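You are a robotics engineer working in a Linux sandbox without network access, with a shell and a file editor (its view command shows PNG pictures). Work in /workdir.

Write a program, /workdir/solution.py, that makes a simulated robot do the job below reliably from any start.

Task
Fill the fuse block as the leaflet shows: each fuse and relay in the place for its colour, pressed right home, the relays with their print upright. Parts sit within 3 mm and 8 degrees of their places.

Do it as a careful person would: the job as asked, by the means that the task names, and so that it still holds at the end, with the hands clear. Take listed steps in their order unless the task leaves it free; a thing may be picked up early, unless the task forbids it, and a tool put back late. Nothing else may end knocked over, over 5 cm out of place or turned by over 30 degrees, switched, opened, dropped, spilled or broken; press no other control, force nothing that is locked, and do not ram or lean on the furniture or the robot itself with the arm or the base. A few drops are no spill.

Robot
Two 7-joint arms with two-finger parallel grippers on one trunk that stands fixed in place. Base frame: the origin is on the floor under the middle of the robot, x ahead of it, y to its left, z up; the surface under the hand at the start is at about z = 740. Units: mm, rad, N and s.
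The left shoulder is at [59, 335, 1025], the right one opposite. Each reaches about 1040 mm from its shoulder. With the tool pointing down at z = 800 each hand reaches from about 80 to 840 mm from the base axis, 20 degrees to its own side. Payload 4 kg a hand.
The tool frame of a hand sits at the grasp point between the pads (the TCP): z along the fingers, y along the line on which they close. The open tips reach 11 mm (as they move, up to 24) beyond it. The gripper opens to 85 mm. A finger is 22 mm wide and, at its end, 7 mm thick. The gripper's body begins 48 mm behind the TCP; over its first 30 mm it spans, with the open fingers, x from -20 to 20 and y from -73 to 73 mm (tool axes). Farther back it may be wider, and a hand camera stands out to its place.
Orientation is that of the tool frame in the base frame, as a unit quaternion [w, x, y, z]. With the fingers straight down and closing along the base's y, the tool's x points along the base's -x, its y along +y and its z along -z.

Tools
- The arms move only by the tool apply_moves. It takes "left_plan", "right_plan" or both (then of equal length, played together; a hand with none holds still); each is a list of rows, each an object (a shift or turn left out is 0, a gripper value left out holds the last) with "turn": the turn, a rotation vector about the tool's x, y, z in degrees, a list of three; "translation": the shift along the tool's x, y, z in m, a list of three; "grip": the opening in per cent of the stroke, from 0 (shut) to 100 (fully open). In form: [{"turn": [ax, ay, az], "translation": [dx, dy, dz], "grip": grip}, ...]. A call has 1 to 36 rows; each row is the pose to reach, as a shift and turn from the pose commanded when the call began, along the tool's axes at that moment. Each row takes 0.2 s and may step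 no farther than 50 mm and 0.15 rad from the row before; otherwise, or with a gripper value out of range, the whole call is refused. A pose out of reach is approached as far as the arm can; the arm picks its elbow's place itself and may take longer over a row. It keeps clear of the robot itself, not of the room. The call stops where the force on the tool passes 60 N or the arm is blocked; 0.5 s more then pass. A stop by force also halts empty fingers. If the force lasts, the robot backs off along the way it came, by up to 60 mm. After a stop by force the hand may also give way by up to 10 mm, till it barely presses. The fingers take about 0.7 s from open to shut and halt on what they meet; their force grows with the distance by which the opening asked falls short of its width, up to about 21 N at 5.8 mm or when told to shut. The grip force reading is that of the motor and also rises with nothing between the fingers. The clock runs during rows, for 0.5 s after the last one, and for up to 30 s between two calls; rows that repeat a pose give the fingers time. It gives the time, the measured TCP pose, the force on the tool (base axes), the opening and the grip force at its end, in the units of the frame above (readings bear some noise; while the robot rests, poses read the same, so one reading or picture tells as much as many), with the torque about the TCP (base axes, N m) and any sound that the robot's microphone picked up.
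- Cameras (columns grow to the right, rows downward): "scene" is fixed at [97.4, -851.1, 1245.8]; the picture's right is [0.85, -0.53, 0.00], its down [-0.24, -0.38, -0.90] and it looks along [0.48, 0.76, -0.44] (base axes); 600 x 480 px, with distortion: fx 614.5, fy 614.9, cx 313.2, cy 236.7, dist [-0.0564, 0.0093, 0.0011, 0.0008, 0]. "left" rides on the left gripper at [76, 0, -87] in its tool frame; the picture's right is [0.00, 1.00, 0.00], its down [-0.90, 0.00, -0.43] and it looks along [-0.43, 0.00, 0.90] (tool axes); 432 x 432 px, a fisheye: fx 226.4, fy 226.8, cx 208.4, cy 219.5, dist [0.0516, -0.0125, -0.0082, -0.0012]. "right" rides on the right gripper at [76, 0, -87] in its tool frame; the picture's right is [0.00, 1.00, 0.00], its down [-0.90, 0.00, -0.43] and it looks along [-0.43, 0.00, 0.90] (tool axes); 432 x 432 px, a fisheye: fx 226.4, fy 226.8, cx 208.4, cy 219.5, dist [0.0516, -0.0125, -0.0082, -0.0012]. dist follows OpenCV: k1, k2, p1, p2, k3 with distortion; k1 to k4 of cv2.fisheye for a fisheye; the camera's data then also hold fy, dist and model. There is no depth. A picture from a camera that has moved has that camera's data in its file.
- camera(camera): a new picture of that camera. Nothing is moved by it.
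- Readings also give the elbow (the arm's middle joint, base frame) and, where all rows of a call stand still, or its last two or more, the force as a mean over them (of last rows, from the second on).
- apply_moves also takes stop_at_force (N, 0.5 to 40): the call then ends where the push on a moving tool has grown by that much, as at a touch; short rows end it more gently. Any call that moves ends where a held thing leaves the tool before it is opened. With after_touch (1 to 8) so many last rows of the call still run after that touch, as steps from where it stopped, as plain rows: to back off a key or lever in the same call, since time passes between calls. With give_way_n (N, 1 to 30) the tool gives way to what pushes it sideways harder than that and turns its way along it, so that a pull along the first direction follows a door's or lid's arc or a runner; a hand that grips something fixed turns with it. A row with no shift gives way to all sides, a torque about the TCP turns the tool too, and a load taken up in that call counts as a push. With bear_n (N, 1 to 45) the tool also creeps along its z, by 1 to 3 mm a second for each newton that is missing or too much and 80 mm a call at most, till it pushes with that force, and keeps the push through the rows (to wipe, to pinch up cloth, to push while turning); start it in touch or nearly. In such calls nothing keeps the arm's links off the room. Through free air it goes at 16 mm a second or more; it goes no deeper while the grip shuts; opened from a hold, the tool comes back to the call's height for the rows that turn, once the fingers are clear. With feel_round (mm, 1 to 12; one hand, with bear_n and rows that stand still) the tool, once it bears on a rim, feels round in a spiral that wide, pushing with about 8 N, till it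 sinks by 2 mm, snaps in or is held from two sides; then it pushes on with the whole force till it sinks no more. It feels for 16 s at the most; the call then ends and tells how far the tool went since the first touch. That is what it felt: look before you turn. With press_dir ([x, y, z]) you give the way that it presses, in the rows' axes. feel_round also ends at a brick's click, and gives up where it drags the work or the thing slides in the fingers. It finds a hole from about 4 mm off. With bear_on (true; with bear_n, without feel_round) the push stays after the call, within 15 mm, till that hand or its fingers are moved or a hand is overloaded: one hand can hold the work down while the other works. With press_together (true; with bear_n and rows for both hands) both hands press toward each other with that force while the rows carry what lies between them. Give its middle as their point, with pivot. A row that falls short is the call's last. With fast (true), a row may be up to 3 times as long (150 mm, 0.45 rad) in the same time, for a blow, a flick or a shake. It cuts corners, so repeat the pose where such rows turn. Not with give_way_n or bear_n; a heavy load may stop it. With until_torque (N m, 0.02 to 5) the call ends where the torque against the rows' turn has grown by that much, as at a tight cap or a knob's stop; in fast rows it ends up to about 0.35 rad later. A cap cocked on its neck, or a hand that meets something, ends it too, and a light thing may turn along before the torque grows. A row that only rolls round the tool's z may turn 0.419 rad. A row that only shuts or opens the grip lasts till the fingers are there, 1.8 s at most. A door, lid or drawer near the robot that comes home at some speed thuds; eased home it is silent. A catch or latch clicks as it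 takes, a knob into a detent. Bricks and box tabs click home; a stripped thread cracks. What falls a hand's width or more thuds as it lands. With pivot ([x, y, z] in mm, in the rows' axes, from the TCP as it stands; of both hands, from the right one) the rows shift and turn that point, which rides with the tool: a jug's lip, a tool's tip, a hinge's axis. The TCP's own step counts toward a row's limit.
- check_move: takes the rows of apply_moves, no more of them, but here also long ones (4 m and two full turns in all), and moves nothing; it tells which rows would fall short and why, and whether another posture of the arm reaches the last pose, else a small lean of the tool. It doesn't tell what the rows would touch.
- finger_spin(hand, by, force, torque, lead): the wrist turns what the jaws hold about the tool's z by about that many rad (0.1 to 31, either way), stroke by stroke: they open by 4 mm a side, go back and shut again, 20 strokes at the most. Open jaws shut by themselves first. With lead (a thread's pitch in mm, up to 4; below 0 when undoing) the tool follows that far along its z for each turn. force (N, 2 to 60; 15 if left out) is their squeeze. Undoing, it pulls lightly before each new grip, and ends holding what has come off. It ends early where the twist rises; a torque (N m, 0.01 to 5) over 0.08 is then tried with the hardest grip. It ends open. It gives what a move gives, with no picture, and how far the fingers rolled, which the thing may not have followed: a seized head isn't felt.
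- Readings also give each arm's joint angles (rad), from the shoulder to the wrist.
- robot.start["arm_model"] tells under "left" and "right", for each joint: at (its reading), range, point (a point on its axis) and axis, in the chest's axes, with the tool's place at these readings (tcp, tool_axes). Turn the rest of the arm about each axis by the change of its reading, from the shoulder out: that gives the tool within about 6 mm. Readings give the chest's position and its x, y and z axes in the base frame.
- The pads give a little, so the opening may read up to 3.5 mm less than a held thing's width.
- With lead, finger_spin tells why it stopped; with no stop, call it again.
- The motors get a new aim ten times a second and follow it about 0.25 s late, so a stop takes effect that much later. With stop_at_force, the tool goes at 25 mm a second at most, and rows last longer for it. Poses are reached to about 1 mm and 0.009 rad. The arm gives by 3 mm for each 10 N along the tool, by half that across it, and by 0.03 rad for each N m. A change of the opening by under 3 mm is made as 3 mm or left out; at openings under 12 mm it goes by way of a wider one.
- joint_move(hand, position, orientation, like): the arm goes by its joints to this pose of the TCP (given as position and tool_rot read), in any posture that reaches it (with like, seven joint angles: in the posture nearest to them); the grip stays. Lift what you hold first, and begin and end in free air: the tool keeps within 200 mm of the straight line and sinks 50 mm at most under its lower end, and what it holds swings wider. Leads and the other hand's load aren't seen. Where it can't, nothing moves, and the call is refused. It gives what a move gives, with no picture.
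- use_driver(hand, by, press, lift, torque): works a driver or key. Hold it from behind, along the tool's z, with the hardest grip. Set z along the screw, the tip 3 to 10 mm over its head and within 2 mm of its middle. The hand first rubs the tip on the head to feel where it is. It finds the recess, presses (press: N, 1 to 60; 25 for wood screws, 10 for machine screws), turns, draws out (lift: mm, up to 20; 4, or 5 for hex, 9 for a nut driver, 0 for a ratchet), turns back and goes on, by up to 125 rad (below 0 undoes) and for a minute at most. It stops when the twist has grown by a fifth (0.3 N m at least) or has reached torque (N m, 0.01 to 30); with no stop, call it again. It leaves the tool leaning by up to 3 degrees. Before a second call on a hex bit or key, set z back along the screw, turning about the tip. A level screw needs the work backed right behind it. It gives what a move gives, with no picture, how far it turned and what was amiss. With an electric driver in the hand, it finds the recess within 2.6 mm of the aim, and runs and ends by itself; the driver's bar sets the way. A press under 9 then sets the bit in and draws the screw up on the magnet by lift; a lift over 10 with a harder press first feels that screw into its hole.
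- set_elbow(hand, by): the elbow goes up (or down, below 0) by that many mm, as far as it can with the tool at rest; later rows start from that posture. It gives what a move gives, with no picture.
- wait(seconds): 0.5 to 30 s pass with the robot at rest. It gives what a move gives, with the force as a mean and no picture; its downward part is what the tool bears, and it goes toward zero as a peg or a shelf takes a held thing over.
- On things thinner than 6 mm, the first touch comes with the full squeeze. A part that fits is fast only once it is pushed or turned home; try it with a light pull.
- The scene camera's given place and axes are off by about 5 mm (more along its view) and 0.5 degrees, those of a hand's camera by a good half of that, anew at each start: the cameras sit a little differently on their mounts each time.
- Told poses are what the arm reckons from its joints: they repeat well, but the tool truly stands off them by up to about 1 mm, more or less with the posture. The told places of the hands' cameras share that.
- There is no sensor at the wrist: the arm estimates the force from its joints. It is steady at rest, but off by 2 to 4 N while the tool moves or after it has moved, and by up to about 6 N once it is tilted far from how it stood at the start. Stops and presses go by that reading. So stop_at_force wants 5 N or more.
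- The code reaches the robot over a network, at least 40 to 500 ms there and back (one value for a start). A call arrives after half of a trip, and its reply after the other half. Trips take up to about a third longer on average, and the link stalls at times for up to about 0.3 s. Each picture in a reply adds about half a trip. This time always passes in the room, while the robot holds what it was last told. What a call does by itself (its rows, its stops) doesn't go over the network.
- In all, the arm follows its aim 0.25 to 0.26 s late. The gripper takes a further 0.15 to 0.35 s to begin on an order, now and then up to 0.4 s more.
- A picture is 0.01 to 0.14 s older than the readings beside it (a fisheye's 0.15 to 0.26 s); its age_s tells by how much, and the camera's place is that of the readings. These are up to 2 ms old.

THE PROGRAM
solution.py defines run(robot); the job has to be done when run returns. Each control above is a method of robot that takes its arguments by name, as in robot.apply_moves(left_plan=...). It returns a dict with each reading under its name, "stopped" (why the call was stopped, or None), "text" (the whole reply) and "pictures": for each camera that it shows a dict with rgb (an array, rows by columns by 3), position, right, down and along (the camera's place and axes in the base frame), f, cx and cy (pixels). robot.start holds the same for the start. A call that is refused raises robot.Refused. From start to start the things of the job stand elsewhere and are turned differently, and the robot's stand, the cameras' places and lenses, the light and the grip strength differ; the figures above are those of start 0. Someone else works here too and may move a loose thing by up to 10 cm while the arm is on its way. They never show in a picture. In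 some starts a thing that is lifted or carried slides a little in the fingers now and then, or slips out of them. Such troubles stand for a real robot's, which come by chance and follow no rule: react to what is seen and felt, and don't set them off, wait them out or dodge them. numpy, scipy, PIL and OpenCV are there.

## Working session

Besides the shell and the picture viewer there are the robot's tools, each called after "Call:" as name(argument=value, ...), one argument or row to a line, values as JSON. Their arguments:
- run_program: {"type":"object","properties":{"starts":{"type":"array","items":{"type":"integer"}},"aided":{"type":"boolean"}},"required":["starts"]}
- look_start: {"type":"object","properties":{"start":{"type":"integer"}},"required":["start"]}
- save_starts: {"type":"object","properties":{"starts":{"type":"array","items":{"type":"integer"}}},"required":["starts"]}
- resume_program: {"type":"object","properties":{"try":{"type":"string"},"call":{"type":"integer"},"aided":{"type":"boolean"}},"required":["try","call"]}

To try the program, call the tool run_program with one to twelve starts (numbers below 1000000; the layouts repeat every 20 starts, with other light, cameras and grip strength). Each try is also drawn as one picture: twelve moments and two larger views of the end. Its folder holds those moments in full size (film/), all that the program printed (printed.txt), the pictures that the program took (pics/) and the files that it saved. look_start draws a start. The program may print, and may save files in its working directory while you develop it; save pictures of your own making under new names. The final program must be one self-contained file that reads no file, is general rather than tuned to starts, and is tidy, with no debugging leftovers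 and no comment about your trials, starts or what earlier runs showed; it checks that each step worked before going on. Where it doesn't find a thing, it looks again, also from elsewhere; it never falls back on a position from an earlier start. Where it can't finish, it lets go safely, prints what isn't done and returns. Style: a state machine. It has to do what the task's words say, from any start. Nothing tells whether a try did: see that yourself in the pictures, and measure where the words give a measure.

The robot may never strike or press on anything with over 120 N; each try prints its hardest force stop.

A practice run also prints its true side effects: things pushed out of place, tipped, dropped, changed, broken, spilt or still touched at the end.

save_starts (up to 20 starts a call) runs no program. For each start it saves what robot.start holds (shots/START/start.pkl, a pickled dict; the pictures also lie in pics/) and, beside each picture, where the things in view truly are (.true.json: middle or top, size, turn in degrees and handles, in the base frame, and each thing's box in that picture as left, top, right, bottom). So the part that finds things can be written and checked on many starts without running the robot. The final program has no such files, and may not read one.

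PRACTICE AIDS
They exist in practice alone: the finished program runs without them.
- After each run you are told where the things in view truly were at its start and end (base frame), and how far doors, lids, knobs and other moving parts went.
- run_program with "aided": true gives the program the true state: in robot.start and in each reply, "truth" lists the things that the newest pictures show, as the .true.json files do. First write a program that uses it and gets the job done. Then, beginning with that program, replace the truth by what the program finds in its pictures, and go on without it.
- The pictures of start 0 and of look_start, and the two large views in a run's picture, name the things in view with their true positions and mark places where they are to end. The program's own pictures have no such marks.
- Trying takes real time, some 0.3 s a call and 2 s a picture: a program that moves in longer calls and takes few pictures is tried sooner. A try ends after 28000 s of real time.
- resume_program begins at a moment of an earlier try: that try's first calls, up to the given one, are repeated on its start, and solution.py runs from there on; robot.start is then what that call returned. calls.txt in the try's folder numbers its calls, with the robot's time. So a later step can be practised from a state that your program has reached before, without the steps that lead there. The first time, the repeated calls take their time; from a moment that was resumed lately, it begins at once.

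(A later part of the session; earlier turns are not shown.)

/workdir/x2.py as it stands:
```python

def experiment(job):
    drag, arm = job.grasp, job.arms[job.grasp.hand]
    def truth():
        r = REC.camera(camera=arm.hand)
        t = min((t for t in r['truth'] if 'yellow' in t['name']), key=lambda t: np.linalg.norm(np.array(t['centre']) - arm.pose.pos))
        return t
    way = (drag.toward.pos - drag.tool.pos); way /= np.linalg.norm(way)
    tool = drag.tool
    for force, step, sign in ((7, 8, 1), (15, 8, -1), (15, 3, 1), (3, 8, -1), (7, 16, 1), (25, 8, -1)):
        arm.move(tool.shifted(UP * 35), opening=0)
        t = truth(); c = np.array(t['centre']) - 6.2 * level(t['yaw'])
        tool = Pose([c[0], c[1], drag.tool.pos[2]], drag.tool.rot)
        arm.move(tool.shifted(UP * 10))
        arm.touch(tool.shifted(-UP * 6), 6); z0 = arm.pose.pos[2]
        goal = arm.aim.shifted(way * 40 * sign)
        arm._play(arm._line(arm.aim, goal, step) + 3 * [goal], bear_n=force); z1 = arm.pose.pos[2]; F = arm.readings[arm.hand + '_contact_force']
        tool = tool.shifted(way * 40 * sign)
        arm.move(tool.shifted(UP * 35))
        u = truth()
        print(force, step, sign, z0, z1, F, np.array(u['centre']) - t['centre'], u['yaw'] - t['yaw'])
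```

Call:
run_program(
  starts=[1,5,9,10,11,13,15,16],
  aided=true,
)

```text
start 1: the program ran to its end; ended at 1307 s after 734 calls; force stops 0; side effects: none; picture: runs/015_start1/film.png
truly, at the start (base frame, mm): orange fuse middle [540.0, 280.0, 765.0], turned 90.0 degrees; yellow fuse middle [454.0, 406.0, 744.0], turned 150.0 degrees; red fuse middle [501.0, 180.0, 744.0], turned 111.0 degrees; green fuse middle [522.0, 500.0, 744.0], turned 142.0 degrees; blue fuse middle [637.0, 371.0, 744.0], turned 68.0 degrees; green fuse middle [382.0, 194.0, 744.0], turned 176.0 degrees; blue fuse middle [354.0, 372.0, 744.0], turned -79.0 degrees; yellow fuse middle [380.0, 248.0, 744.0], turned 61.0 degrees; orange fuse middle [375.0, 300.0, 744.0], turned 0.0 degrees; red fuse middle [489.0, 380.0, 744.0], turned 13.0 degrees; grey relay middle [462.0, -316.0, 754.0], turned 20.0 degrees; white relay middle [352.0, -193.0, 754.0], turned -63.0 degrees; white relay middle [614.0, -304.0, 754.0], turned -38.0 degrees; grey relay middle [522.0, -217.0, 754.0], turned -39.0 degrees; relay stand middle [416.0, -251.0, 750.0], turned -61.0 degrees; fuse stand middle [440.0, 280.0, 750.0], turned -90.0 degrees
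truly, at the end (base frame, mm): orange fuse middle [500.0, 5.0, 778.0], turned 90.0 degrees; yellow fuse middle [558.0, 67.0, 778.0], turned 90.0 degrees; red fuse middle [558.0, 36.0, 778.0], turned 90.0 degrees; green fuse middle [500.0, 98.0, 778.0], turned 90.0 degrees; blue fuse middle [558.0, -26.0, 778.0], turned 90.0 degrees; green fuse middle [558.0, 5.0, 778.0], turned -90.0 degrees; blue fuse middle [500.0, 67.0, 778.0], turned 90.0 degrees; yellow fuse middle [500.0, 36.0, 778.0], turned 90.0 degrees; orange fuse middle [558.0, 98.0, 778.0], turned 90.0 degrees; red fuse middle [500.0, -26.0, 778.0], turned 90.0 degrees; grey relay middle [558.0, -76.0, 782.0], turned 90.0 degrees; white relay middle [500.0, -76.0, 782.0], turned 90.0 degrees; white relay middle [558.0, -130.0, 782.0], turned 90.0 degrees; grey relay middle [500.0, -130.0, 782.0], turned 90.0 degrees; fuse stand middle [440.0, 280.0, 750.0], turned -90.0 degrees; fuse stand middle [540.0, 280.0, 750.0], turned -90.0 degrees
to fill: 2 yellow, 8 yellow, 0 green, 10 green, 3 orange, 7 orange, 4 red, 9 red, 1 blue, 11 blue, 6 grey, 12 grey, 5 white, 13 white
calibrate: the right arm has no posture for [ 398. -428.  884.]
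hand_over: the part has slipped out of the fingers
hand_over: the part has slipped out of the fingers
no green fuse is known that can be taken
done: every socket is filled
calls 734 sim 1307.4 real 1839 cpu 177

start 5: the program ran to its end; ended at 1292 s after 686 calls; force stops 0; side effects: none; picture: runs/015_start5/film.png
truly, at the start (base frame, mm): orange fuse middle [602.0, 296.0, 744.0], turned 174.0 degrees; yellow fuse middle [308.0, 203.0, 744.0], turned 96.0 degrees; red fuse middle [535.0, 166.0, 744.0], turned 146.0 degrees; green fuse middle [293.0, 347.0, 744.0], turned -115.0 degrees; blue fuse middle [436.0, 353.0, 744.0], turned -154.0 degrees; green fuse middle [590.0, 231.0, 744.0], turned -159.0 degrees; blue fuse middle [376.0, 138.0, 744.0], turned 72.0 degrees; yellow fuse middle [408.0, 170.0, 744.0], turned -15.0 degrees; orange fuse middle [434.0, 230.0, 744.0], turned -178.0 degrees; red fuse middle [646.0, 348.0, 744.0], turned 106.0 degrees; grey relay middle [450.0, -421.0, 754.0], turned 135.0 degrees; white relay middle [315.0, -267.0, 768.0], turned 87.0 degrees; white relay middle [577.0, -302.0, 754.0], turned -73.0 degrees; grey relay middle [505.0, -218.0, 754.0], turned 87.0 degrees; fuse stand middle [490.0, 280.0, 750.0], turned -90.0 degrees; fuse stand middle [390.0, 280.0, 750.0], turned -90.0 degrees
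truly, at the end (base frame, mm): orange fuse middle [508.0, 98.0, 778.0], turned 90.0 degrees; yellow fuse middle [450.0, 36.0, 778.0], turned 90.0 degrees; red fuse middle [508.0, 36.0, 778.0], turned 90.0 degrees; green fuse middle [450.0, 98.0, 778.0], turned 90.0 degrees; blue fuse middle [508.0, -26.0, 778.0], turned 90.0 degrees; green fuse middle [508.0, 5.0, 778.0], turned 90.0 degrees; blue fuse middle [450.0, 67.0, 779.0], turned 90.0 degrees; yellow fuse middle [508.0, 67.0, 778.0], turned -90.0 degrees; orange fuse middle [450.0, 5.0, 778.0], turned 90.0 degrees; red fuse middle [450.0, -26.0, 778.0], turned 90.0 degrees; grey relay middle [508.0, -76.0, 782.0], turned 90.0 degrees; white relay middle [450.0, -76.0, 782.0], turned 90.0 degrees; white relay middle [508.0, -130.0, 782.0], turned 90.0 degrees; grey relay middle [450.0, -130.0, 782.0], turned 90.0 degrees; fuse stand middle [389.0, 280.0, 750.0], turned -90.0 degrees; relay stand middle [313.0, -299.0, 750.0], turned -93.0 degrees
to fill: 2 yellow, 8 yellow, 0 green, 10 green, 3 orange, 7 orange, 4 red, 9 red, 1 blue, 11 blue, 6 grey, 12 grey, 5 white, 13 white
calibrate: the right arm has no posture for [ 348. -430.  884.]
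press: the white relay isn't home
done: every socket is filled
calls 686 sim 1291.5 real 1843 cpu 100

start 9: the program ran to its end; ended at 473 s after 298 calls; force stops 0; side effects: none; picture: runs/015_start9/film.png
truly, at the start (base frame, mm): orange fuse middle [625.0, 320.0, 765.0], turned 96.0 degrees; yellow fuse middle [447.0, 262.0, 744.0], turned 81.0 degrees; red fuse middle [701.0, 327.0, 744.0], turned -74.0 degrees; green fuse middle [458.0, 305.0, 744.0], turned -117.0 degrees; blue fuse middle [633.0, 520.0, 744.0], turned -177.0 degrees; green fuse middle [629.0, 284.0, 765.0], turned 96.0 degrees; blue fuse middle [444.0, 376.0, 744.0], turned -74.0 degrees; yellow fuse middle [448.0, 104.0, 744.0], turned 49.0 degrees; orange fuse middle [541.0, 301.0, 765.0], turned 92.0 degrees; red fuse middle [631.0, 449.0, 744.0], turned 90.0 degrees; grey relay middle [579.0, -347.0, 754.0], turned 65.0 degrees; white relay middle [436.0, -99.0, 754.0], turned -150.0 degrees; white relay middle [670.0, -264.0, 768.0], turned -33.0 degrees; grey relay middle [653.0, -145.0, 757.0], turned 15.0 degrees; relay stand middle [500.0, -133.0, 750.0], turned -71.0 degrees; fuse stand middle [540.0, 337.0, 750.0], turned -88.0 degrees
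truly, at the end (base frame, mm): orange fuse middle [625.0, 320.0, 765.0], turned 96.0 degrees; yellow fuse middle [447.0, 262.0, 744.0], turned 81.0 degrees; red fuse middle [701.0, 327.0, 744.0], turned -74.0 degrees; green fuse middle [458.0, 305.0, 744.0], turned -117.0 degrees; blue fuse middle [633.0, 520.0, 744.0], turned -177.0 degrees; green fuse middle [629.0, 284.0, 765.0], turned 96.0 degrees; blue fuse middle [444.0, 376.0, 744.0], turned -74.0 degrees; yellow fuse middle [658.0, 117.0, 778.0], turned -90.0 degrees; orange fuse middle [541.0, 301.0, 765.0], turned 92.0 degrees; grey relay middle [579.0, -347.0, 754.0], turned 65.0 degrees; white relay middle [436.0, -99.0, 754.0], turned -150.0 degrees; white relay middle [670.0, -264.0, 768.0], turned -33.0 degrees; grey relay middle [653.0, -145.0, 757.0], turned 15.0 degrees; fuse stand middle [625.0, 320.0, 750.0], turned -84.0 degrees; relay stand middle [666.0, -263.0, 750.0], turned -78.0 degrees; relay stand middle [500.0, -133.0, 750.0], turned -71.0 degrees
to fill: 2 yellow, 8 yellow, 0 green, 10 green, 3 orange, 7 orange, 4 red, 9 red, 1 blue, 11 blue, 6 grey, 12 grey, 5 white, 13 white
no yellow fuse is known that can be taken
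no yellow fuse is known that can be taken
no yellow fuse is known that can be taken
no yellow fuse is known that can be taken
not done: the yellow fuse of socket 2, the green fuse of socket 0, the green fuse of socket 10, the orange fuse of socket 3, the orange fuse of socket 7, the red fuse of socket 4, the red fuse of socket 9, the blue fuse of socket 1, the blue fuse of socket 11, the grey relay of socket 6, the grey relay of socket 12, the white relay of socket 5, the white relay of socket 13
calls 298 sim 472.8 real 842 cpu 199

start 10: the program ran to its end; ended at 1050 s after 611 calls; force stops 0; side effects: none; picture: runs/015_start10/film.png
truly, at the start (base frame, mm): orange fuse middle [534.0, 165.0, 744.0], turned 75.0 degrees; yellow fuse middle [439.0, 257.0, 765.0], turned 101.0 degrees; red fuse middle [662.0, 120.0, 744.0], turned 43.0 degrees; green fuse middle [518.0, 324.0, 744.0], turned 83.0 degrees; blue fuse middle [747.0, 243.0, 744.0], turned -178.0 degrees; green fuse middle [692.0, 176.0, 744.0], turned 153.0 degrees; blue fuse middle [432.0, 293.0, 765.0], turned 101.0 degrees; yellow fuse middle [437.0, 13.0, 744.0], turned -40.0 degrees; orange fuse middle [438.0, 104.0, 744.0], turned 91.0 degrees; red fuse middle [590.0, 266.0, 765.0], turned 90.0 degrees; grey relay middle [428.0, -445.0, 754.0], turned -39.0 degrees; white relay middle [449.0, -245.0, 768.0], turned 81.0 degrees; white relay middle [644.0, -397.0, 754.0], turned -169.0 degrees; grey relay middle [580.0, -319.0, 754.0], turned -167.0 degrees; fuse leaflet middle [784.0, -70.0, 873.0], turned -90.0 degrees; relay stand middle [444.0, -277.0, 750.0], turned -99.0 degrees
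truly, at the end (base frame, mm): orange fuse middle [608.0, 48.0, 778.0], turned 90.0 degrees; yellow fuse middle [550.0, -14.0, 778.0], turned 90.0 degrees; red fuse middle [608.0, -14.0, 778.0], turned 90.0 degrees; green fuse middle [550.0, 48.0, 778.0], turned 90.0 degrees; blue fuse middle [608.0, -76.0, 778.0], turned 90.0 degrees; green fuse middle [608.0, -45.0, 778.0], turned 90.0 degrees; blue fuse middle [550.0, 17.0, 778.0], turned 90.0 degrees; yellow fuse middle [608.0, 17.0, 778.0], turned 90.0 degrees; orange fuse middle [550.0, -45.0, 778.0], turned 90.0 degrees; red fuse middle [550.0, -76.0, 779.0], turned 90.0 degrees; grey relay middle [550.0, -180.0, 782.0], turned 90.0 degrees; white relay middle [608.0, -180.0, 782.0], turned 90.0 degrees; white relay middle [550.0, -126.0, 782.0], turned 90.0 degrees; grey relay middle [608.0, -126.0, 782.0], turned 90.0 degrees; fuse stand middle [439.0, 257.0, 750.0], turned -79.0 degrees; fuse stand middle [590.0, 230.0, 750.0], turned -90.0 degrees
to fill: 2 yellow, 8 yellow, 0 green, 10 green, 3 orange, 7 orange, 4 red, 9 red, 1 blue, 11 blue, 6 grey, 12 grey, 5 white, 13 white
drag: the orange fuse wasn't felt
done: every socket is filled
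calls 611 sim 1049.5 real 1482 cpu 117

start 11: the program ran to its end; ended at 1170 s after 673 calls; force stops 0; side effects: none; picture: runs/015_start11/film.png
truly, at the start (base frame, mm): orange fuse middle [540.0, 280.0, 765.0], turned 90.0 degrees; yellow fuse middle [365.0, 314.0, 744.0], turned 51.0 degrees; red fuse middle [498.0, 254.0, 744.0], turned -72.0 degrees; green fuse middle [551.0, 468.0, 744.0], turned 56.0 degrees; blue fuse middle [709.0, 241.0, 744.0], turned 148.0 degrees; green fuse middle [540.0, 244.0, 765.0], turned 90.0 degrees; blue fuse middle [431.0, 419.0, 744.0], turned 65.0 degrees; yellow fuse middle [361.0, 101.0, 744.0], turned -28.0 degrees; orange fuse middle [380.0, 168.0, 744.0], turned -43.0 degrees; red fuse middle [618.0, 427.0, 744.0], turned 100.0 degrees; grey relay middle [341.0, -301.0, 754.0], turned 83.0 degrees; white relay middle [475.0, -191.0, 754.0], turned 88.0 degrees; white relay middle [575.0, -378.0, 754.0], turned -152.0 degrees; grey relay middle [590.0, -212.0, 754.0], turned -105.0 degrees; fuse stand middle [440.0, 280.0, 750.0], turned -90.0 degrees; fuse stand middle [540.0, 280.0, 750.0], turned -90.0 degrees
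truly, at the end (base frame, mm): orange fuse middle [500.0, 5.0, 778.0], turned 90.0 degrees; yellow fuse middle [500.0, 36.0, 778.0], turned 90.0 degrees; red fuse middle [558.0, 36.0, 778.0], turned 90.0 degrees; green fuse middle [558.0, 5.0, 778.0], turned 90.0 degrees; blue fuse middle [558.0, -26.0, 778.0], turned 90.0 degrees; green fuse middle [500.0, 98.0, 779.0], turned 90.0 degrees; blue fuse middle [500.0, 67.0, 778.0], turned 90.0 degrees; yellow fuse middle [558.0, 67.0, 778.0], turned 90.0 degrees; orange fuse middle [558.0, 98.0, 778.0], turned 90.0 degrees; red fuse middle [500.0, -26.0, 778.0], turned 90.0 degrees; grey relay middle [558.0, -76.0, 782.0], turned 90.0 degrees; white relay middle [500.0, -76.0, 782.0], turned 90.0 degrees; white relay middle [558.0, -130.0, 782.0], turned 90.0 degrees; grey relay middle [500.0, -130.0, 782.0], turned 90.0 degrees; fuse stand middle [440.0, 280.0, 750.0], turned -90.0 degrees; relay stand middle [377.0, -259.0, 750.0], turned -71.0 degrees
to fill: 2 yellow, 8 yellow, 0 green, 10 green, 3 orange, 7 orange, 4 red, 9 red, 1 blue, 11 blue, 6 grey, 12 grey, 5 white, 13 white
calibrate: the right arm has no posture for [ 398. -429.  885.]
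hand_over: the part has slipped out of the fingers
done: every socket is filled
calls 673 sim 1170.2 real 1660 cpu 117

start 13: the program ran to its end; ended at 1364 s after 675 calls; force stops 0; side effects: none; picture: runs/015_start13/film.png
truly, at the start (base frame, mm): orange fuse middle [590.0, 380.0, 765.0], turned 90.0 degrees; yellow fuse middle [419.0, 330.0, 744.0], turned -45.0 degrees; red fuse middle [548.0, 293.0, 744.0], turned -82.0 degrees; green fuse middle [443.0, 460.0, 744.0], turned -40.0 degrees; blue fuse middle [739.0, 424.0, 744.0], turned -58.0 degrees; green fuse middle [649.0, 366.0, 744.0], turned 114.0 degrees; blue fuse middle [392.0, 398.0, 744.0], turned -113.0 degrees; yellow fuse middle [457.0, 239.0, 744.0], turned -161.0 degrees; orange fuse middle [431.0, 379.0, 744.0], turned -149.0 degrees; red fuse middle [526.0, 506.0, 744.0], turned 9.0 degrees; grey relay middle [420.0, -272.0, 754.0], turned -171.0 degrees; white relay middle [443.0, -152.0, 754.0], turned -96.0 degrees; white relay middle [545.0, -194.0, 754.0], turned 90.0 degrees; grey relay middle [534.0, -91.0, 754.0], turned 19.0 degrees; fuse stand middle [490.0, 380.0, 750.0], turned -90.0 degrees; relay stand middle [485.0, -196.0, 750.0], turned -90.0 degrees
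truly, at the end (base frame, mm): orange fuse middle [608.0, 198.0, 778.0], turned 90.0 degrees; yellow fuse middle [550.0, 136.0, 778.0], turned 90.0 degrees; red fuse middle [550.0, 74.0, 778.0], turned 90.0 degrees; green fuse middle [550.0, 198.0, 778.0], turned -90.0 degrees; blue fuse middle [608.0, 74.0, 778.0], turned 90.0 degrees; green fuse middle [608.0, 105.0, 778.0], turned 90.0 degrees; blue fuse middle [550.0, 167.0, 778.0], turned 90.0 degrees; yellow fuse middle [608.0, 167.0, 778.0], turned -90.0 degrees; orange fuse middle [550.0, 105.0, 778.0], turned 90.0 degrees; red fuse middle [608.0, 136.0, 778.0], turned -90.0 degrees; grey relay middle [550.0, -30.0, 782.0], turned 90.0 degrees; white relay middle [550.0, 24.0, 782.0], turned 90.0 degrees; white relay middle [608.0, -30.0, 782.0], turned 90.0 degrees; grey relay middle [608.0, 24.0, 782.0], turned 90.0 degrees; fuse stand middle [490.0, 380.0, 750.0], turned -90.0 degrees; relay stand middle [485.0, -196.0, 750.0], turned -90.0 degrees
to fill: 2 yellow, 8 yellow, 0 green, 10 green, 3 orange, 7 orange, 4 red, 9 red, 1 blue, 11 blue, 6 grey, 12 grey, 5 white, 13 white
hand_over: a move of the right arm was refused: it found no way there; nothing moved
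done: every socket is filled
calls 675 sim 1364.3 real 1758 cpu 99

start 15: the program ran to its end; ended at 1659 s after 767 calls; force stops 0; side effects: none; picture: runs/015_start15/film.png
truly, at the start (base frame, mm): orange fuse middle [446.0, 302.0, 744.0], turned 2.0 degrees; yellow fuse middle [282.0, 309.0, 744.0], turned -103.0 degrees; red fuse middle [453.0, 214.0, 744.0], turned 177.0 degrees; green fuse middle [434.0, 390.0, 744.0], turned -115.0 degrees; blue fuse middle [632.0, 341.0, 744.0], turned 17.0 degrees; green fuse middle [551.0, 255.0, 744.0], turned -81.0 degrees; blue fuse middle [312.0, 387.0, 744.0], turned -102.0 degrees; yellow fuse middle [320.0, 144.0, 744.0], turned 10.0 degrees; orange fuse middle [385.0, 209.0, 744.0], turned -74.0 degrees; red fuse middle [623.0, 282.0, 744.0], turned -92.0 degrees; grey relay middle [442.0, -361.0, 754.0], turned -95.0 degrees; white relay middle [410.0, -183.0, 754.0], turned 21.0 degrees; white relay middle [488.0, -378.0, 754.0], turned -128.0 degrees; grey relay middle [585.0, -272.0, 754.0], turned -31.0 degrees; relay stand middle [344.0, -231.0, 750.0], turned -117.0 degrees; fuse leaflet middle [667.0, 2.0, 873.0], turned -94.0 degrees
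truly, at the end (base frame, mm): orange fuse middle [446.0, 302.0, 744.0], turned 2.0 degrees; yellow fuse middle [282.0, 309.0, 744.0], turned -103.0 degrees; red fuse middle [453.0, 214.0, 744.0], turned 177.0 degrees; green fuse middle [434.0, 390.0, 744.0], turned -115.0 degrees; blue fuse middle [632.0, 341.0, 744.0], turned 17.0 degrees; green fuse middle [551.0, 255.0, 744.0], turned -81.0 degrees; blue fuse middle [312.0, 387.0, 744.0], turned -102.0 degrees; orange fuse middle [385.0, 209.0, 744.0], turned -74.0 degrees; red fuse middle [623.0, 282.0, 744.0], turned -92.0 degrees; grey relay middle [442.0, -361.0, 754.0], turned -95.0 degrees; white relay middle [410.0, -183.0, 754.0], turned 21.0 degrees; white relay middle [488.0, -378.0, 754.0], turned -128.0 degrees; grey relay middle [585.0, -272.0, 754.0], turned -31.0 degrees; fuse stand middle [390.0, 330.0, 750.0], turned -90.0 degrees; relay stand middle [344.0, -231.0, 750.0], turned -117.0 degrees; fuse stand middle [490.0, 330.0, 750.0], turned -90.0 degrees
to fill: 2 yellow, 8 yellow, 0 green, 10 green, 3 orange, 7 orange, 4 red, 9 red, 1 blue, 11 blue, 6 grey, 12 grey, 5 white, 13 white
calibrate: the right arm has no posture for [ 349. -380.  884.]
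pick: the fingers shut to 0.0 mm on the yellow fuse
pick: the fingers shut to 0.0 mm on the yellow fuse
pick: the fingers shut to 0.0 mm on the yellow fuse
pick: the fingers shut to 0.0 mm on the yellow fuse
pick: the fingers shut to 0.0 mm on the yellow fuse
pick: the fingers shut to 0.0 mm on the yellow fuse
no yellow fuse is known that can be taken
no yellow fuse is known that can be taken
pick: the fingers shut to 0.0 mm on the yellow fuse
pick: the fingers shut to 0.0 mm on the yellow fuse
pick: the fingers shut to 0.0 mm on the yellow fuse
pick: the fingers shut to 0.0 mm on the yellow fuse
pick: the fingers shut to 0.0 mm on the yellow fuse
pick: the fingers shut to 0.0 mm on the yellow fuse
no yellow fuse is known that can be taken
pick: the fingers shut to 0.0 mm on the yellow fuse
pick: the fingers shut to 0.0 mm on the yellow fuse
pick: the fingers shut to 0.0 mm on the yellow fuse
not done: the yellow fuse of socket 8, the green fuse of socket 0, the green fuse of socket 10, the orange fuse of socket 3, the orange fuse of socket 7, the red fuse of socket 4, the red fuse of socket 9, the blue fuse of socket 1, the blue fuse of socket 11, the grey relay of socket 6, the grey relay of socket 12, the white relay of socket 5, the white relay of socket 13
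calls 767 sim 1658.6 real 2329 cpu 595

start 16: the program ran to its end; ended at 1339 s after 674 calls; force stops 0; side effects: none; picture: runs/015_start16/film.png
truly, at the start (base frame, mm): orange fuse middle [610.0, 229.0, 765.0], turned 88.0 degrees; yellow fuse middle [372.0, 260.0, 744.0], turned 172.0 degrees; red fuse middle [455.0, 81.0, 744.0], turned 141.0 degrees; green fuse middle [481.0, 391.0, 744.0], turned 13.0 degrees; blue fuse middle [595.0, 372.0, 744.0], turned 179.0 degrees; green fuse middle [609.0, 193.0, 765.0], turned 88.0 degrees; blue fuse middle [426.0, 321.0, 744.0], turned -5.0 degrees; yellow fuse middle [400.0, 111.0, 744.0], turned -8.0 degrees; orange fuse middle [484.0, 154.0, 765.0], turned 67.0 degrees; red fuse middle [546.0, 278.0, 744.0], turned 12.0 degrees; grey relay middle [501.0, -479.0, 754.0], turned 44.0 degrees; white relay middle [435.0, -338.0, 754.0], turned -133.0 degrees; white relay middle [571.0, -385.0, 768.0], turned 82.0 degrees; grey relay middle [648.0, -340.0, 754.0], turned -160.0 degrees; fuse leaflet middle [772.0, -83.0, 873.0], turned -93.0 degrees; fuse stand middle [483.0, 224.0, 750.0], turned -89.0 degrees
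truly, at the end (base frame, mm): orange fuse middle [608.0, 48.0, 778.0], turned 90.0 degrees; yellow fuse middle [608.0, 17.0, 778.0], turned 90.0 degrees; red fuse middle [608.0, -14.0, 778.0], turned 90.0 degrees; green fuse middle [608.0, -45.0, 778.0], turned 90.0 degrees; blue fuse middle [608.0, -76.0, 778.0], turned 90.0 degrees; green fuse middle [550.0, 48.0, 778.0], turned 90.0 degrees; blue fuse middle [550.0, 17.0, 778.0], turned 90.0 degrees; yellow fuse middle [550.0, -14.0, 778.0], turned 90.0 degrees; orange fuse middle [550.0, -45.0, 778.0], turned 90.0 degrees; red fuse middle [550.0, -76.0, 778.0], turned 90.0 degrees; grey relay middle [550.0, -180.0, 782.0], turned 90.0 degrees; white relay middle [550.0, -126.0, 782.0], turned 90.0 degrees; white relay middle [608.0, -180.0, 782.0], turned 90.0 degrees; grey relay middle [608.0, -126.0, 782.0], turned 90.0 degrees; fuse stand middle [483.0, 224.0, 750.0], turned -90.0 degrees; relay stand middle [490.0, -355.0, 750.0], turned -90.0 degrees
to fill: 2 yellow, 8 yellow, 0 green, 10 green, 3 orange, 7 orange, 4 red, 9 red, 1 blue, 11 blue, 6 grey, 12 grey, 5 white, 13 white
pick: the fingers shut to 0.0 mm on the blue fuse
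insert: the part has slipped out of the fingers
hand_over: the part has slipped out of the fingers
done: every socket is filled
calls 674 sim 1338.6 real 1801 cpu 131
```

```bash
cd /workdir && ls && wc -l src/*.py && cat build.sh && cat src/p1_base.py
```

```text
__pycache__
ba0.py
build.sh
calib.pkl
dev.py
e1.py
e2.py
e3.py
e4.py
e5.py
ed.py
geo.py
lib0.py
mock.py
mont.py
pics
rec.py
runs
shots
solution.py
src
src_014
start0
t1.py
t10.py
t11.py
t12.py
t13.py
t14.py
t15.py
t16.py
t17.py
t18.py
t19.py
t2.py
t20.py
t21.py
t22.py
t23.py
t24.py
t25.py
t26.py
t27.py
t28.py
t29.py
t3.py
t30.py
t4.py
t5.py
t6.py
t7.py
t8.py
t9.py
tr.sh
truth.py
v
x1.py
x2.py
  442 src/p1_base.py
  135 src/p2_block.py
  429 src/p3_vision.py
   72 src/p4_leaflet.py
  141 src/p5_plan.py
  515 src/p6_job.py
 1734 total
#!/bin/bash
# usage: [RF=1] [RESUME="'012_start9',129"] [EXP=x2.py] build.sh [sim time limit]   (dev build with recorder);  build.sh final
cd /workdir
if [ "$1" = final ]; then cat src/p*.py > solution.py; else cat src/p*.py rec.py $EXP | sed "s/^LIMIT = .*/LIMIT = ${1:-4000}/; s/^RESUME = .*/RESUME = ${RESUME:-None}/; s/^RELAYS_FIRST = .*/RELAYS_FIRST = ${RF:-0}/" > solution.py; fi
python3 -m py_compile solution.py && wc -l solution.py; python3 -m pyflakes solution.py 2>/dev/null | head
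"""Fill a fuse block as its leaflet shows, with two arms and their hand cameras.

Lengths are in mm, forces in N, angles in degrees (joint angles in rad).
"""
import collections
import functools
import itertools
import math
from typing import NamedTuple

import cv2
import numpy as np
from scipy import ndimage
from scipy.optimize import least_squares, linear_sum_assignment, minimize
from scipy.spatial.transform import Rotation

HANDS = ("left", "right")
OTHER = {"left": "right", "right": "left"}
SIDE = {"left": 1, "right": -1}
UP = np.array([0.0, 0.0, 1.0])
NOMINAL_TABLE = 740.0


class Trouble(Exception):
    """A step did not work out as planned."""


# ------------------------------------------------------------------ geometry

def about(axis, degrees):
    """Rotation matrix about the x, y or z axis."""
    c, s = math.cos(math.radians(degrees)), math.sin(math.radians(degrees))
    i, j = {"x": (1, 2), "y": (2, 0), "z": (0, 1)}[axis]
    rot = np.eye(3)
    rot[i, i], rot[i, j], rot[j, i], rot[j, j] = c, -s, s, c
    return rot


def from_rotvec(vector):
    return cv2.Rodrigues(np.asarray(vector, float))[0]


def to_rotvec(rot):
    return Rotation.from_matrix(rot).as_rotvec()


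def turned_onto(vector, goal):
    """The least rotation that turns a vector into the goal's direction."""
    return Rotation.align_vectors(goal, vector)[0].as_matrix()


def heading(vector):
    return math.degrees(math.atan2(vector[1], vector[0]))


def wrap(degrees, period=360.0):
    return (degrees + period / 2) % period - period / 2


def level(degrees):
    """Level unit vector with this heading."""
    return about("z", degrees)[:, 0]


def downward(camera_heading):
    """Tool orientation with the fingers down and the camera standing out toward this heading."""
    return about("z", camera_heading) @ np.diag([1.0, -1.0, -1.0])


class Pose:
    """A place and an orientation; pose * other chains them, pose(points) carries points along."""

    def __init__(self, pos=(0, 0, 0), rot=None):
        self.pos = np.array(pos, float)
        self.rot = np.eye(3) if rot is None else np.array(rot, float)

    def __call__(self, points):
        return np.asarray(points, float) @ self.rot.T + self.pos

    def __mul__(self, other):
        return Pose(self(other.pos), self.rot @ other.rot)

    def inverse(self):
        return Pose(-self.rot.T @ self.pos, self.rot.T)

    def local(self, points):
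        return (np.asarray(points, float) - self.pos) @ self.rot

    def shifted(self, shift):
        return Pose(self.pos + shift, self.rot)

    def at_height(self, z):
        return Pose([self.pos[0], self.pos[1], z], self.rot)

    def nudged(self, step):
        """Moved along and turned about its own axes by six numbers (mm, degrees)."""
        return self * Pose(step[:3], from_rotvec(np.radians(step[3:])))


def turn_between(pose, other):
    return math.degrees(np.linalg.norm(to_rotvec(pose.rot.T @ other.rot)))


def corners(box):
    """The eight corners of a box given as ((x0, x1), (y0, y1), (z0, z1))."""
    return np.array(list(itertools.product(*box)), float)


def box_distance(points, box):
    """Distance of points from a box, below zero inside it."""
    box = np.asarray(box, float)
    beyond = np.abs(points - box.mean(1)) - np.ptp(box, 1) / 2
    return np.linalg.norm(beyond.clip(0), axis=-1) + beyond.max(-1).clip(None, 0)


def surface_points(box, spacing):
    points = corners([np.linspace(low, high, math.ceil((high - low) / spacing) + 1) for low, high in box])
    return points[box_distance(points, box) > -0.01]


# ------------------------------------------------------------------ gripper

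STROKE = 85.0
HAND_BOXES = [((-20, 20), (-45, 45), (-78, -48)), ((-45, 45), (-30, 30), (-330, -78)),
              ((-30, 30), (-45, 45), (-330, -78)), ((45, 108), (-28, 28), (-128, -62))]


def tip_reach(opening):
    """How far the fingertips reach beyond the TCP at this opening."""
    return math.sqrt(57.2 ** 2 - (opening / 2 - 5.3) ** 2) - 33.3


def finger_boxes(opening):
    """Pads, their backs and the links of both fingers, in the tool frame."""
    half, tip = opening / 2, tip_reach(opening)
    one = [((-11, 11), (half, half + 7.5), (tip - 38, tip)),
           ((-8, 8), (half, half + 14), (tip - 38, tip - 5)),
           ((-19, 19), (half - 1, half + 18), (tip - 50, tip - 38)),
           ((-14, 14), (half, half + 34), (tip - 56, tip - 38))]
    return one + [(x, (-y[1], -y[0]), z) for x, y, z in one]


@functools.cache
def hand_points(opening):
    """Points on the hand's surface in the tool frame, closest together on the fingertips."""
    boxes = finger_boxes(opening) + HAND_BOXES
    fine, coarse = (np.vstack([surface_points(box, spacing) for box in some])
                    for some, spacing in ((boxes[:8], 4.0), (boxes, 20.0)))
    return np.vstack([fine[fine[:, 2] > tip_reach(opening) - 9.5], coarse])


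# ------------------------------------------------------------------ pictures

class View:
    """A hand camera's picture, with the tool's pose and the camera's place on the tool."""

    def __init__(self, picture, arm):
        self.rgb = np.ascontiguousarray(picture["rgb"])
        self.focal = np.array([picture["f"], picture.get("fy", picture["f"])], float)
        self.centre = np.array([picture["cx"], picture["cy"]], float)
        self.dist = np.array(picture["dist"], float)
        axes = np.array([picture["right"], picture["down"], picture["along"]], float).T
        self.told = Pose(picture["position"], Rotation.from_matrix(axes).as_matrix())
        self.hand, self.tool, self.opening = arm.hand, arm.pose, arm.opening
        self.correct(arm.mount_error)

    def correct(self, mount_error):
        """Take the camera's mounting error into account and mark what the gripper hides."""
        self.camera = self.told.nudged(mount_error)
        v, u = np.indices(self.rgb.shape[:2])
        self.clear = (np.hypot(u - self.centre[0], v - self.centre[1]) < 1.11 * self.focal[0]).astype(np.uint8)
        half, tip = self.opening / 2, tip_reach(self.opening)
        body = [((-20, 20), (-40, 40), (-75, -47))]
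        for side in (-1, 1):
            body += [((-20, 20), sorted((side * near, side * far)), (-75, tip - depth))
                     for near, far, depth in ((half - 3, half + 40, 50), (min(half, 25) - 3, 75, 62))]
        self.cover(self.tool, finger_boxes(self.opening) + body)

    def silhouette(self, points):
        """Mask of the pixels within the outline of these points."""
        mask = np.zeros_like(self.clear)
        cv2.fillConvexPoly(mask, cv2.convexHull(np.round(self.project(points)).astype(np.int32)), 1)
        return cv2.dilate(mask, np.ones((5, 5), np.uint8)) > 0

    def cover(self, pose, boxes):
        """Mark what these boxes hide."""
        for box in boxes:
            self.clear[self.silhouette(pose(corners([(low, (low + high) / 2, high) for low, high in box])))] = 0

    def project(self, points, camera=None):
        """Pixel places of points given in the base frame."""
        local = (camera or self.camera).local(points)
        radius = np.hypot(local[..., 0], local[..., 1]) + 1e-9
        angle = np.minimum(np.arctan2(radius, local[..., 2]), 1.6)
        scale = angle * np.polyval([*self.dist[::-1], 1.0], angle ** 2) / radius
        return local[..., :2] * scale[..., None] * self.focal + self.centre

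    def sample(self, points, image=None):
        """The image's values at a grid of points, and whether the gripper leaves each in sight."""
        places = self.project(points).astype(np.float32)
        image = self.rgb if image is None else image
        values = cv2.remap(image, places, None, cv2.INTER_LINEAR)
        return values, cv2.remap(self.clear, places, None, cv2.INTER_NEAREST) > 0


def plane_grid(pose, x_range, y_range, step):
    """Points of a pose's xy plane; rows run along its x, columns along its y."""
    x = np.arange(x_range[0], x_range[1] + step / 2, step)
    y = np.arange(y_range[0], y_range[1] + step / 2, step)
    return pose.pos + x[:, None, None] * pose.rot[:, 0] + y[None, :, None] * pose.rot[:, 1]


# ------------------------------------------------------------------ arms

EASY_STRETCH = 700.0
FULL_STRETCH = 724.0
FARTHEST_ACROSS = 190.0
TALLEST_THING = 59.0


class Chain:
    """An arm's kinematics, used to choose postures with the elbow up and in line with the hand."""

    def __init__(self, model, chest):
        self.at = np.array(model["at"])
        self.limit = np.array(model["range"])
        self.points = chest(model["point"])
        self.axes = np.array(model["axis"]) @ chest.rot.T
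        self.tool = chest * Pose(model["tcp"], Rotation.from_matrix(np.array(model["tool_axes"]).T).as_matrix())
        self.shoulder = self.points[1]
        self.wrist_length = np.linalg.norm(self.tool.pos - self.points[5])

    def forward(self, angles):
        """The tool's pose at these joint angles, and its Jacobian (mm and rad for each rad)."""
        carry, points, axes = Pose(), [], []
        for point, axis, turn in zip(self.points, self.axes, angles - self.at):
            points.append(carry(point))
            axes.append(carry.rot @ axis)
            rot = from_rotvec(axis * turn)
            carry = carry * Pose(point - rot @ point, rot)
        tool = carry * self.tool
        return tool, np.vstack([np.cross(axes, tool.pos - np.array(points)).T, np.array(axes).T])

    def stretch(self, pose):
        """Distance from the shoulder to the wrist with the tool at this pose."""
        return np.linalg.norm(pose.pos - pose.rot[:, 2] * self.wrist_length - self.shoulder)

    def within_reach(self, pose, stretch=EASY_STRETCH):
        """This pose, drawn level toward the shoulder as far as is needed to reach it."""
        toward = level(heading(self.shoulder - pose.pos))
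        return next((pose.shifted(toward * way) for way in range(0, 400, 5)
                     if self.stretch(pose.shifted(toward * way)) < stretch), pose)

    def posture(self, pose, now):
        """Joint angles that reach the pose, clear of the joints' ends and near to now; None if none do."""
        wrist = pose.pos - pose.rot[:, 2] * self.wrist_length - self.shoulder
        swing = math.atan2(wrist[1], wrist[0]) * np.sign(self.axes[0][2])
        margin = np.array([0.3, 0.3, 0.3, 0.1, 0.3, 0.2, 0.3])
        low, high = self.limit[:, 0] + margin, self.limit[:, 1] - margin
        weight = np.array([1, 1, 1, 300, 300, 300.0])
        best, best_cost = None, math.inf
        for forearm, roll in itertools.product((0.0, -1.3, 1.3), (-2.0, 0.0, 2.0)):
            angles = np.array([swing, 0.7, 0.0, 1.5, forearm, 1.0, roll])
            for _ in range(25):
                tool, jacobian = self.forward(angles)
                miss = np.r_[pose.pos - tool.pos, to_rotvec(pose.rot @ tool.rot.T)] * weight
                excess = np.clip(angles, low, high) - angles
                rows = np.vstack([jacobian * weight[:, None], np.diag(60.0 * (excess != 0)),
                                  5 * np.eye(7)[2], 2 * np.eye(7)])
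                step = np.linalg.lstsq(rows, np.r_[miss, 60 * excess, -5 * angles[2], np.zeros(7)], rcond=None)[0]
                angles = angles + step / max(1.0, np.abs(step).max() / 0.6)
                if np.abs(step).max() < 0.003:
                    break
            if np.linalg.norm(miss) < 4 and np.abs(excess).max() < 0.1 and angles[5] > 0:
                cost = 4 * abs(angles[2]) + abs(angles[4]) + 0.15 * np.abs(angles - now).sum()
                if cost < best_cost:
                    best, best_cost = angles, cost
            if best_cost < 1.2:
                break
        return best


class Arm:
    """One arm with its gripper and camera. It keeps track of the commanded pose, which rows start from."""

    def __init__(self, robot, hand, readings):
        self.robot, self.hand, self.readings = robot, hand, readings
        chest = Pose(readings["chest position"], np.array(readings["chest axes"]).T)
        self.chain = Chain(readings["arm_model"][hand], chest)
        self.mount_error = np.zeros(6)
        self.table, self.front, self.middle = NOMINAL_TABLE, math.inf, 0.0
        self.aim = self.pose
        self.load = None

    @property
    def pose(self):
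        w, x, y, z = self.readings[self.hand + "_tool_rot"]
        return Pose(self.readings[self.hand + "_position"], Rotation.from_quat([x, y, z, w]).as_matrix())

    @property
    def opening(self):
        return self.readings[self.hand + "_opening"]

    @property
    def squeeze(self):
        return self.readings[self.hand + "_finger_force"]

    @property
    def angles(self):
        return np.array(self.readings[self.hand + "_joint angles"])

    def reaches(self, pose):
        """Whether the pose is in reach, and not so far across that the other arm would be in the way."""
        return self.chain.stretch(pose) < FULL_STRETCH and (self.middle - pose.pos[1]) * SIDE[self.hand] < FARTHEST_ACROSS

    def _call(self, control, goal, **arguments):
        """Use a control of the robot that is to bring the tool to the goal, and return its reply."""
        try:
            reply = control(**arguments)
        except self.robot.Refused as refusal:
            raise Trouble(f"a move of the {self.hand} arm was refused: {refusal}") from refusal
        self.readings.update(reply)
        stopped = reply["stopped"] or ""
        if not stopped:
            self.aim = goal
        elif "measured" in stopped or turn_between(self.pose, goal) > 2:
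            self.aim = self.pose
        else:
            self.aim = Pose(self.pose.pos, goal.rot)
        if "left the tool" in stopped:
            raise Trouble("the part has slipped out of the fingers")
        return reply

    def _play(self, poses, opening=None, **options):
        """Send these poses as one call's rows and return the reply."""
        rows = []
        for pose in poses:
            step = self.aim.inverse() * pose
            rows.append({"translation": (step.pos / 1000).tolist(), "turn": np.degrees(to_rotvec(step.rot)).tolist()})
            if opening is not None:
                rows[-1]["grip"] = float(np.clip(100 * opening / STROKE, 0, 100))
        return self._call(self.robot.apply_moves, poses[-1], **{self.hand + "_plan": rows}, **options)

    @staticmethod
    def _line(start, goal, step):
        turn = to_rotvec(start.rot.T @ goal.rot)
        count = math.ceil(max(np.linalg.norm(goal.pos - start.pos) / step, np.linalg.norm(turn) / 0.12) - 0.01)
        return [Pose(start.pos + (goal.pos - start.pos) * k / count, start.rot @ from_rotvec(turn * k / count))
                for k in range(1, count + 1)]

    def move(self, *goals, opening=None, step=40.0):
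        """Go through free air, straight from goal to goal, and come to rest."""
        for _ in range(2):
            poses = [pose for start, goal in zip((self.aim, *goals), goals) for pose in self._line(start, goal, step)]
            poses.append(goals[-1])
            for first in range(0, len(poses), 36):
                reply = self._play(poses[first:first + 36], opening)
                if reply["stopped"]:
                    raise Trouble(f"the {self.hand} arm was stopped: {reply['stopped']}")
            miss = np.linalg.norm(self.pose.pos - goals[-1].pos)
            if miss > 2:
                self.aim = self.pose
            if miss < 4:
                return
            goals = goals[-1:]
        raise Trouble(f"the {self.hand} arm fell short of its goal")

    def rise(self, by):
        self.move(self.aim.shifted(UP * by), step=25)

    def touch(self, goal, force=8.0):
        """Go straight toward the goal till the force has grown by so much; tell whether it did."""
        poses = self._line(self.aim, goal, 4.0)
        return any(self._play(poses[first:first + 36], stop_at_force=force)["stopped"]
                   for first in range(0, len(poses), 36))

    def bear(self, force, toward=None, **options):
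        """Push along the fingers with this force, standing still or sliding slowly toward a pose; return the reply."""
        poses = self._line(self.aim, toward, 3.0) if toward else []
        return self._play(poses + 3 * [toward or self.aim], bear_n=force, **options)

    def grip(self, opening):
        """Drive the fingers to this opening and return the one that they reach."""
        self._play([self.aim], opening)
        return self.opening

    def posture(self, goal, near=None):
        like = self.chain.posture(goal, self.angles if near is None else near)
        if like is None:
            raise Trouble(f"the {self.hand} arm has no posture for {np.round(goal.pos)}")
        return like

    def headroom(self, pose):
        """How far over the tallest things on the table the hand and its load are, with the tool at this pose."""
        points = [hand_points(0), hand_points(round(self.opening))] + ([] if self.load is None else [self.load])
        return pose(np.vstack(points))[:, 2].min() - self.table - TALLEST_THING

    def raised(self, pose):
        """This pose, raised into free air. A load is carried low, so that it can't fall far."""
        wanted = 37 if self.load is None else 14
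        return self.chain.within_reach(pose.shifted(UP * max(0, wanted - self.headroom(pose))), FULL_STRETCH)

    def go(self, goal, opening=None):
        """Go to a pose by way of the free air over the things on the table and in front of the leaflet.

        A shift is made in straight lines; a turn or a change of posture is made by the joints.
        """
        def way_out(pose):
            return [self.raised(pose), self.raised(pose.shifted([min(0, self.front - pose.pos[0]), 0, 0]))]

        leaving, coming = way_out(self.aim), way_out(goal)[::-1]
        if turn_between(self.aim, goal) > 20 or np.abs(self.posture(goal) - self.angles)[[2, 4, 6]].max() > 1.3:
            if np.linalg.norm(leaving[-1].pos - self.aim.pos) > 3:
                self.move(*leaving)
            self.travel(coming[0])
            leaving = []
        elif np.linalg.norm(goal.pos - self.aim.pos) < 20:
            leaving = coming = []
        if np.linalg.norm(self.aim.pos - goal.pos) > 0.5 or (opening is not None and abs(opening - self.opening) > 3):
            self.move(*leaving, *coming, goal, opening=opening)

    def travel(self, goal, near=None, splits=3):
        """Go by the joints to a pose in free air; in shorter legs where the tool would sag or swing wide."""
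        like = self.posture(goal, near)
        way = [self.chain.forward(angles)[0] for angles in np.linspace(self.angles, like, 13)]
        places = np.array([pose.pos for pose in way])
        swing = places - np.linspace(places[0], places[-1], len(way))
        if splits and (min(self.headroom(pose) for pose in way) < (15 if self.load is None else 6)
                       or swing[:, 2].min() < -30 or np.linalg.norm(swing, axis=1).max() > 110
                       or places[:, 0].max() > max(self.front, *places[[0, -1], 0]) + 15):
            halfway = Pose((places[0] + places[-1]) / 2 - UP * swing[:, 2].min() / 4, way[6].rot)
            self.travel(self.raised(halfway), (self.angles + like) / 2, splits - 1)
            self.travel(goal, like, splits - 1)
            return
        x, y, z, w = Rotation.from_matrix(goal.rot).as_quat().tolist()
        reply = self._call(self.robot.joint_move, goal, hand=self.hand, position=goal.pos.tolist(),
                           orientation=[w, x, y, z], like=like.tolist())
        if reply["stopped"]:
            raise Trouble(f"the {self.hand} arm was stopped: {reply['stopped']}")

    def look(self):
        return View(self.robot.camera(camera=self.hand)["pictures"][self.hand], self)
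```

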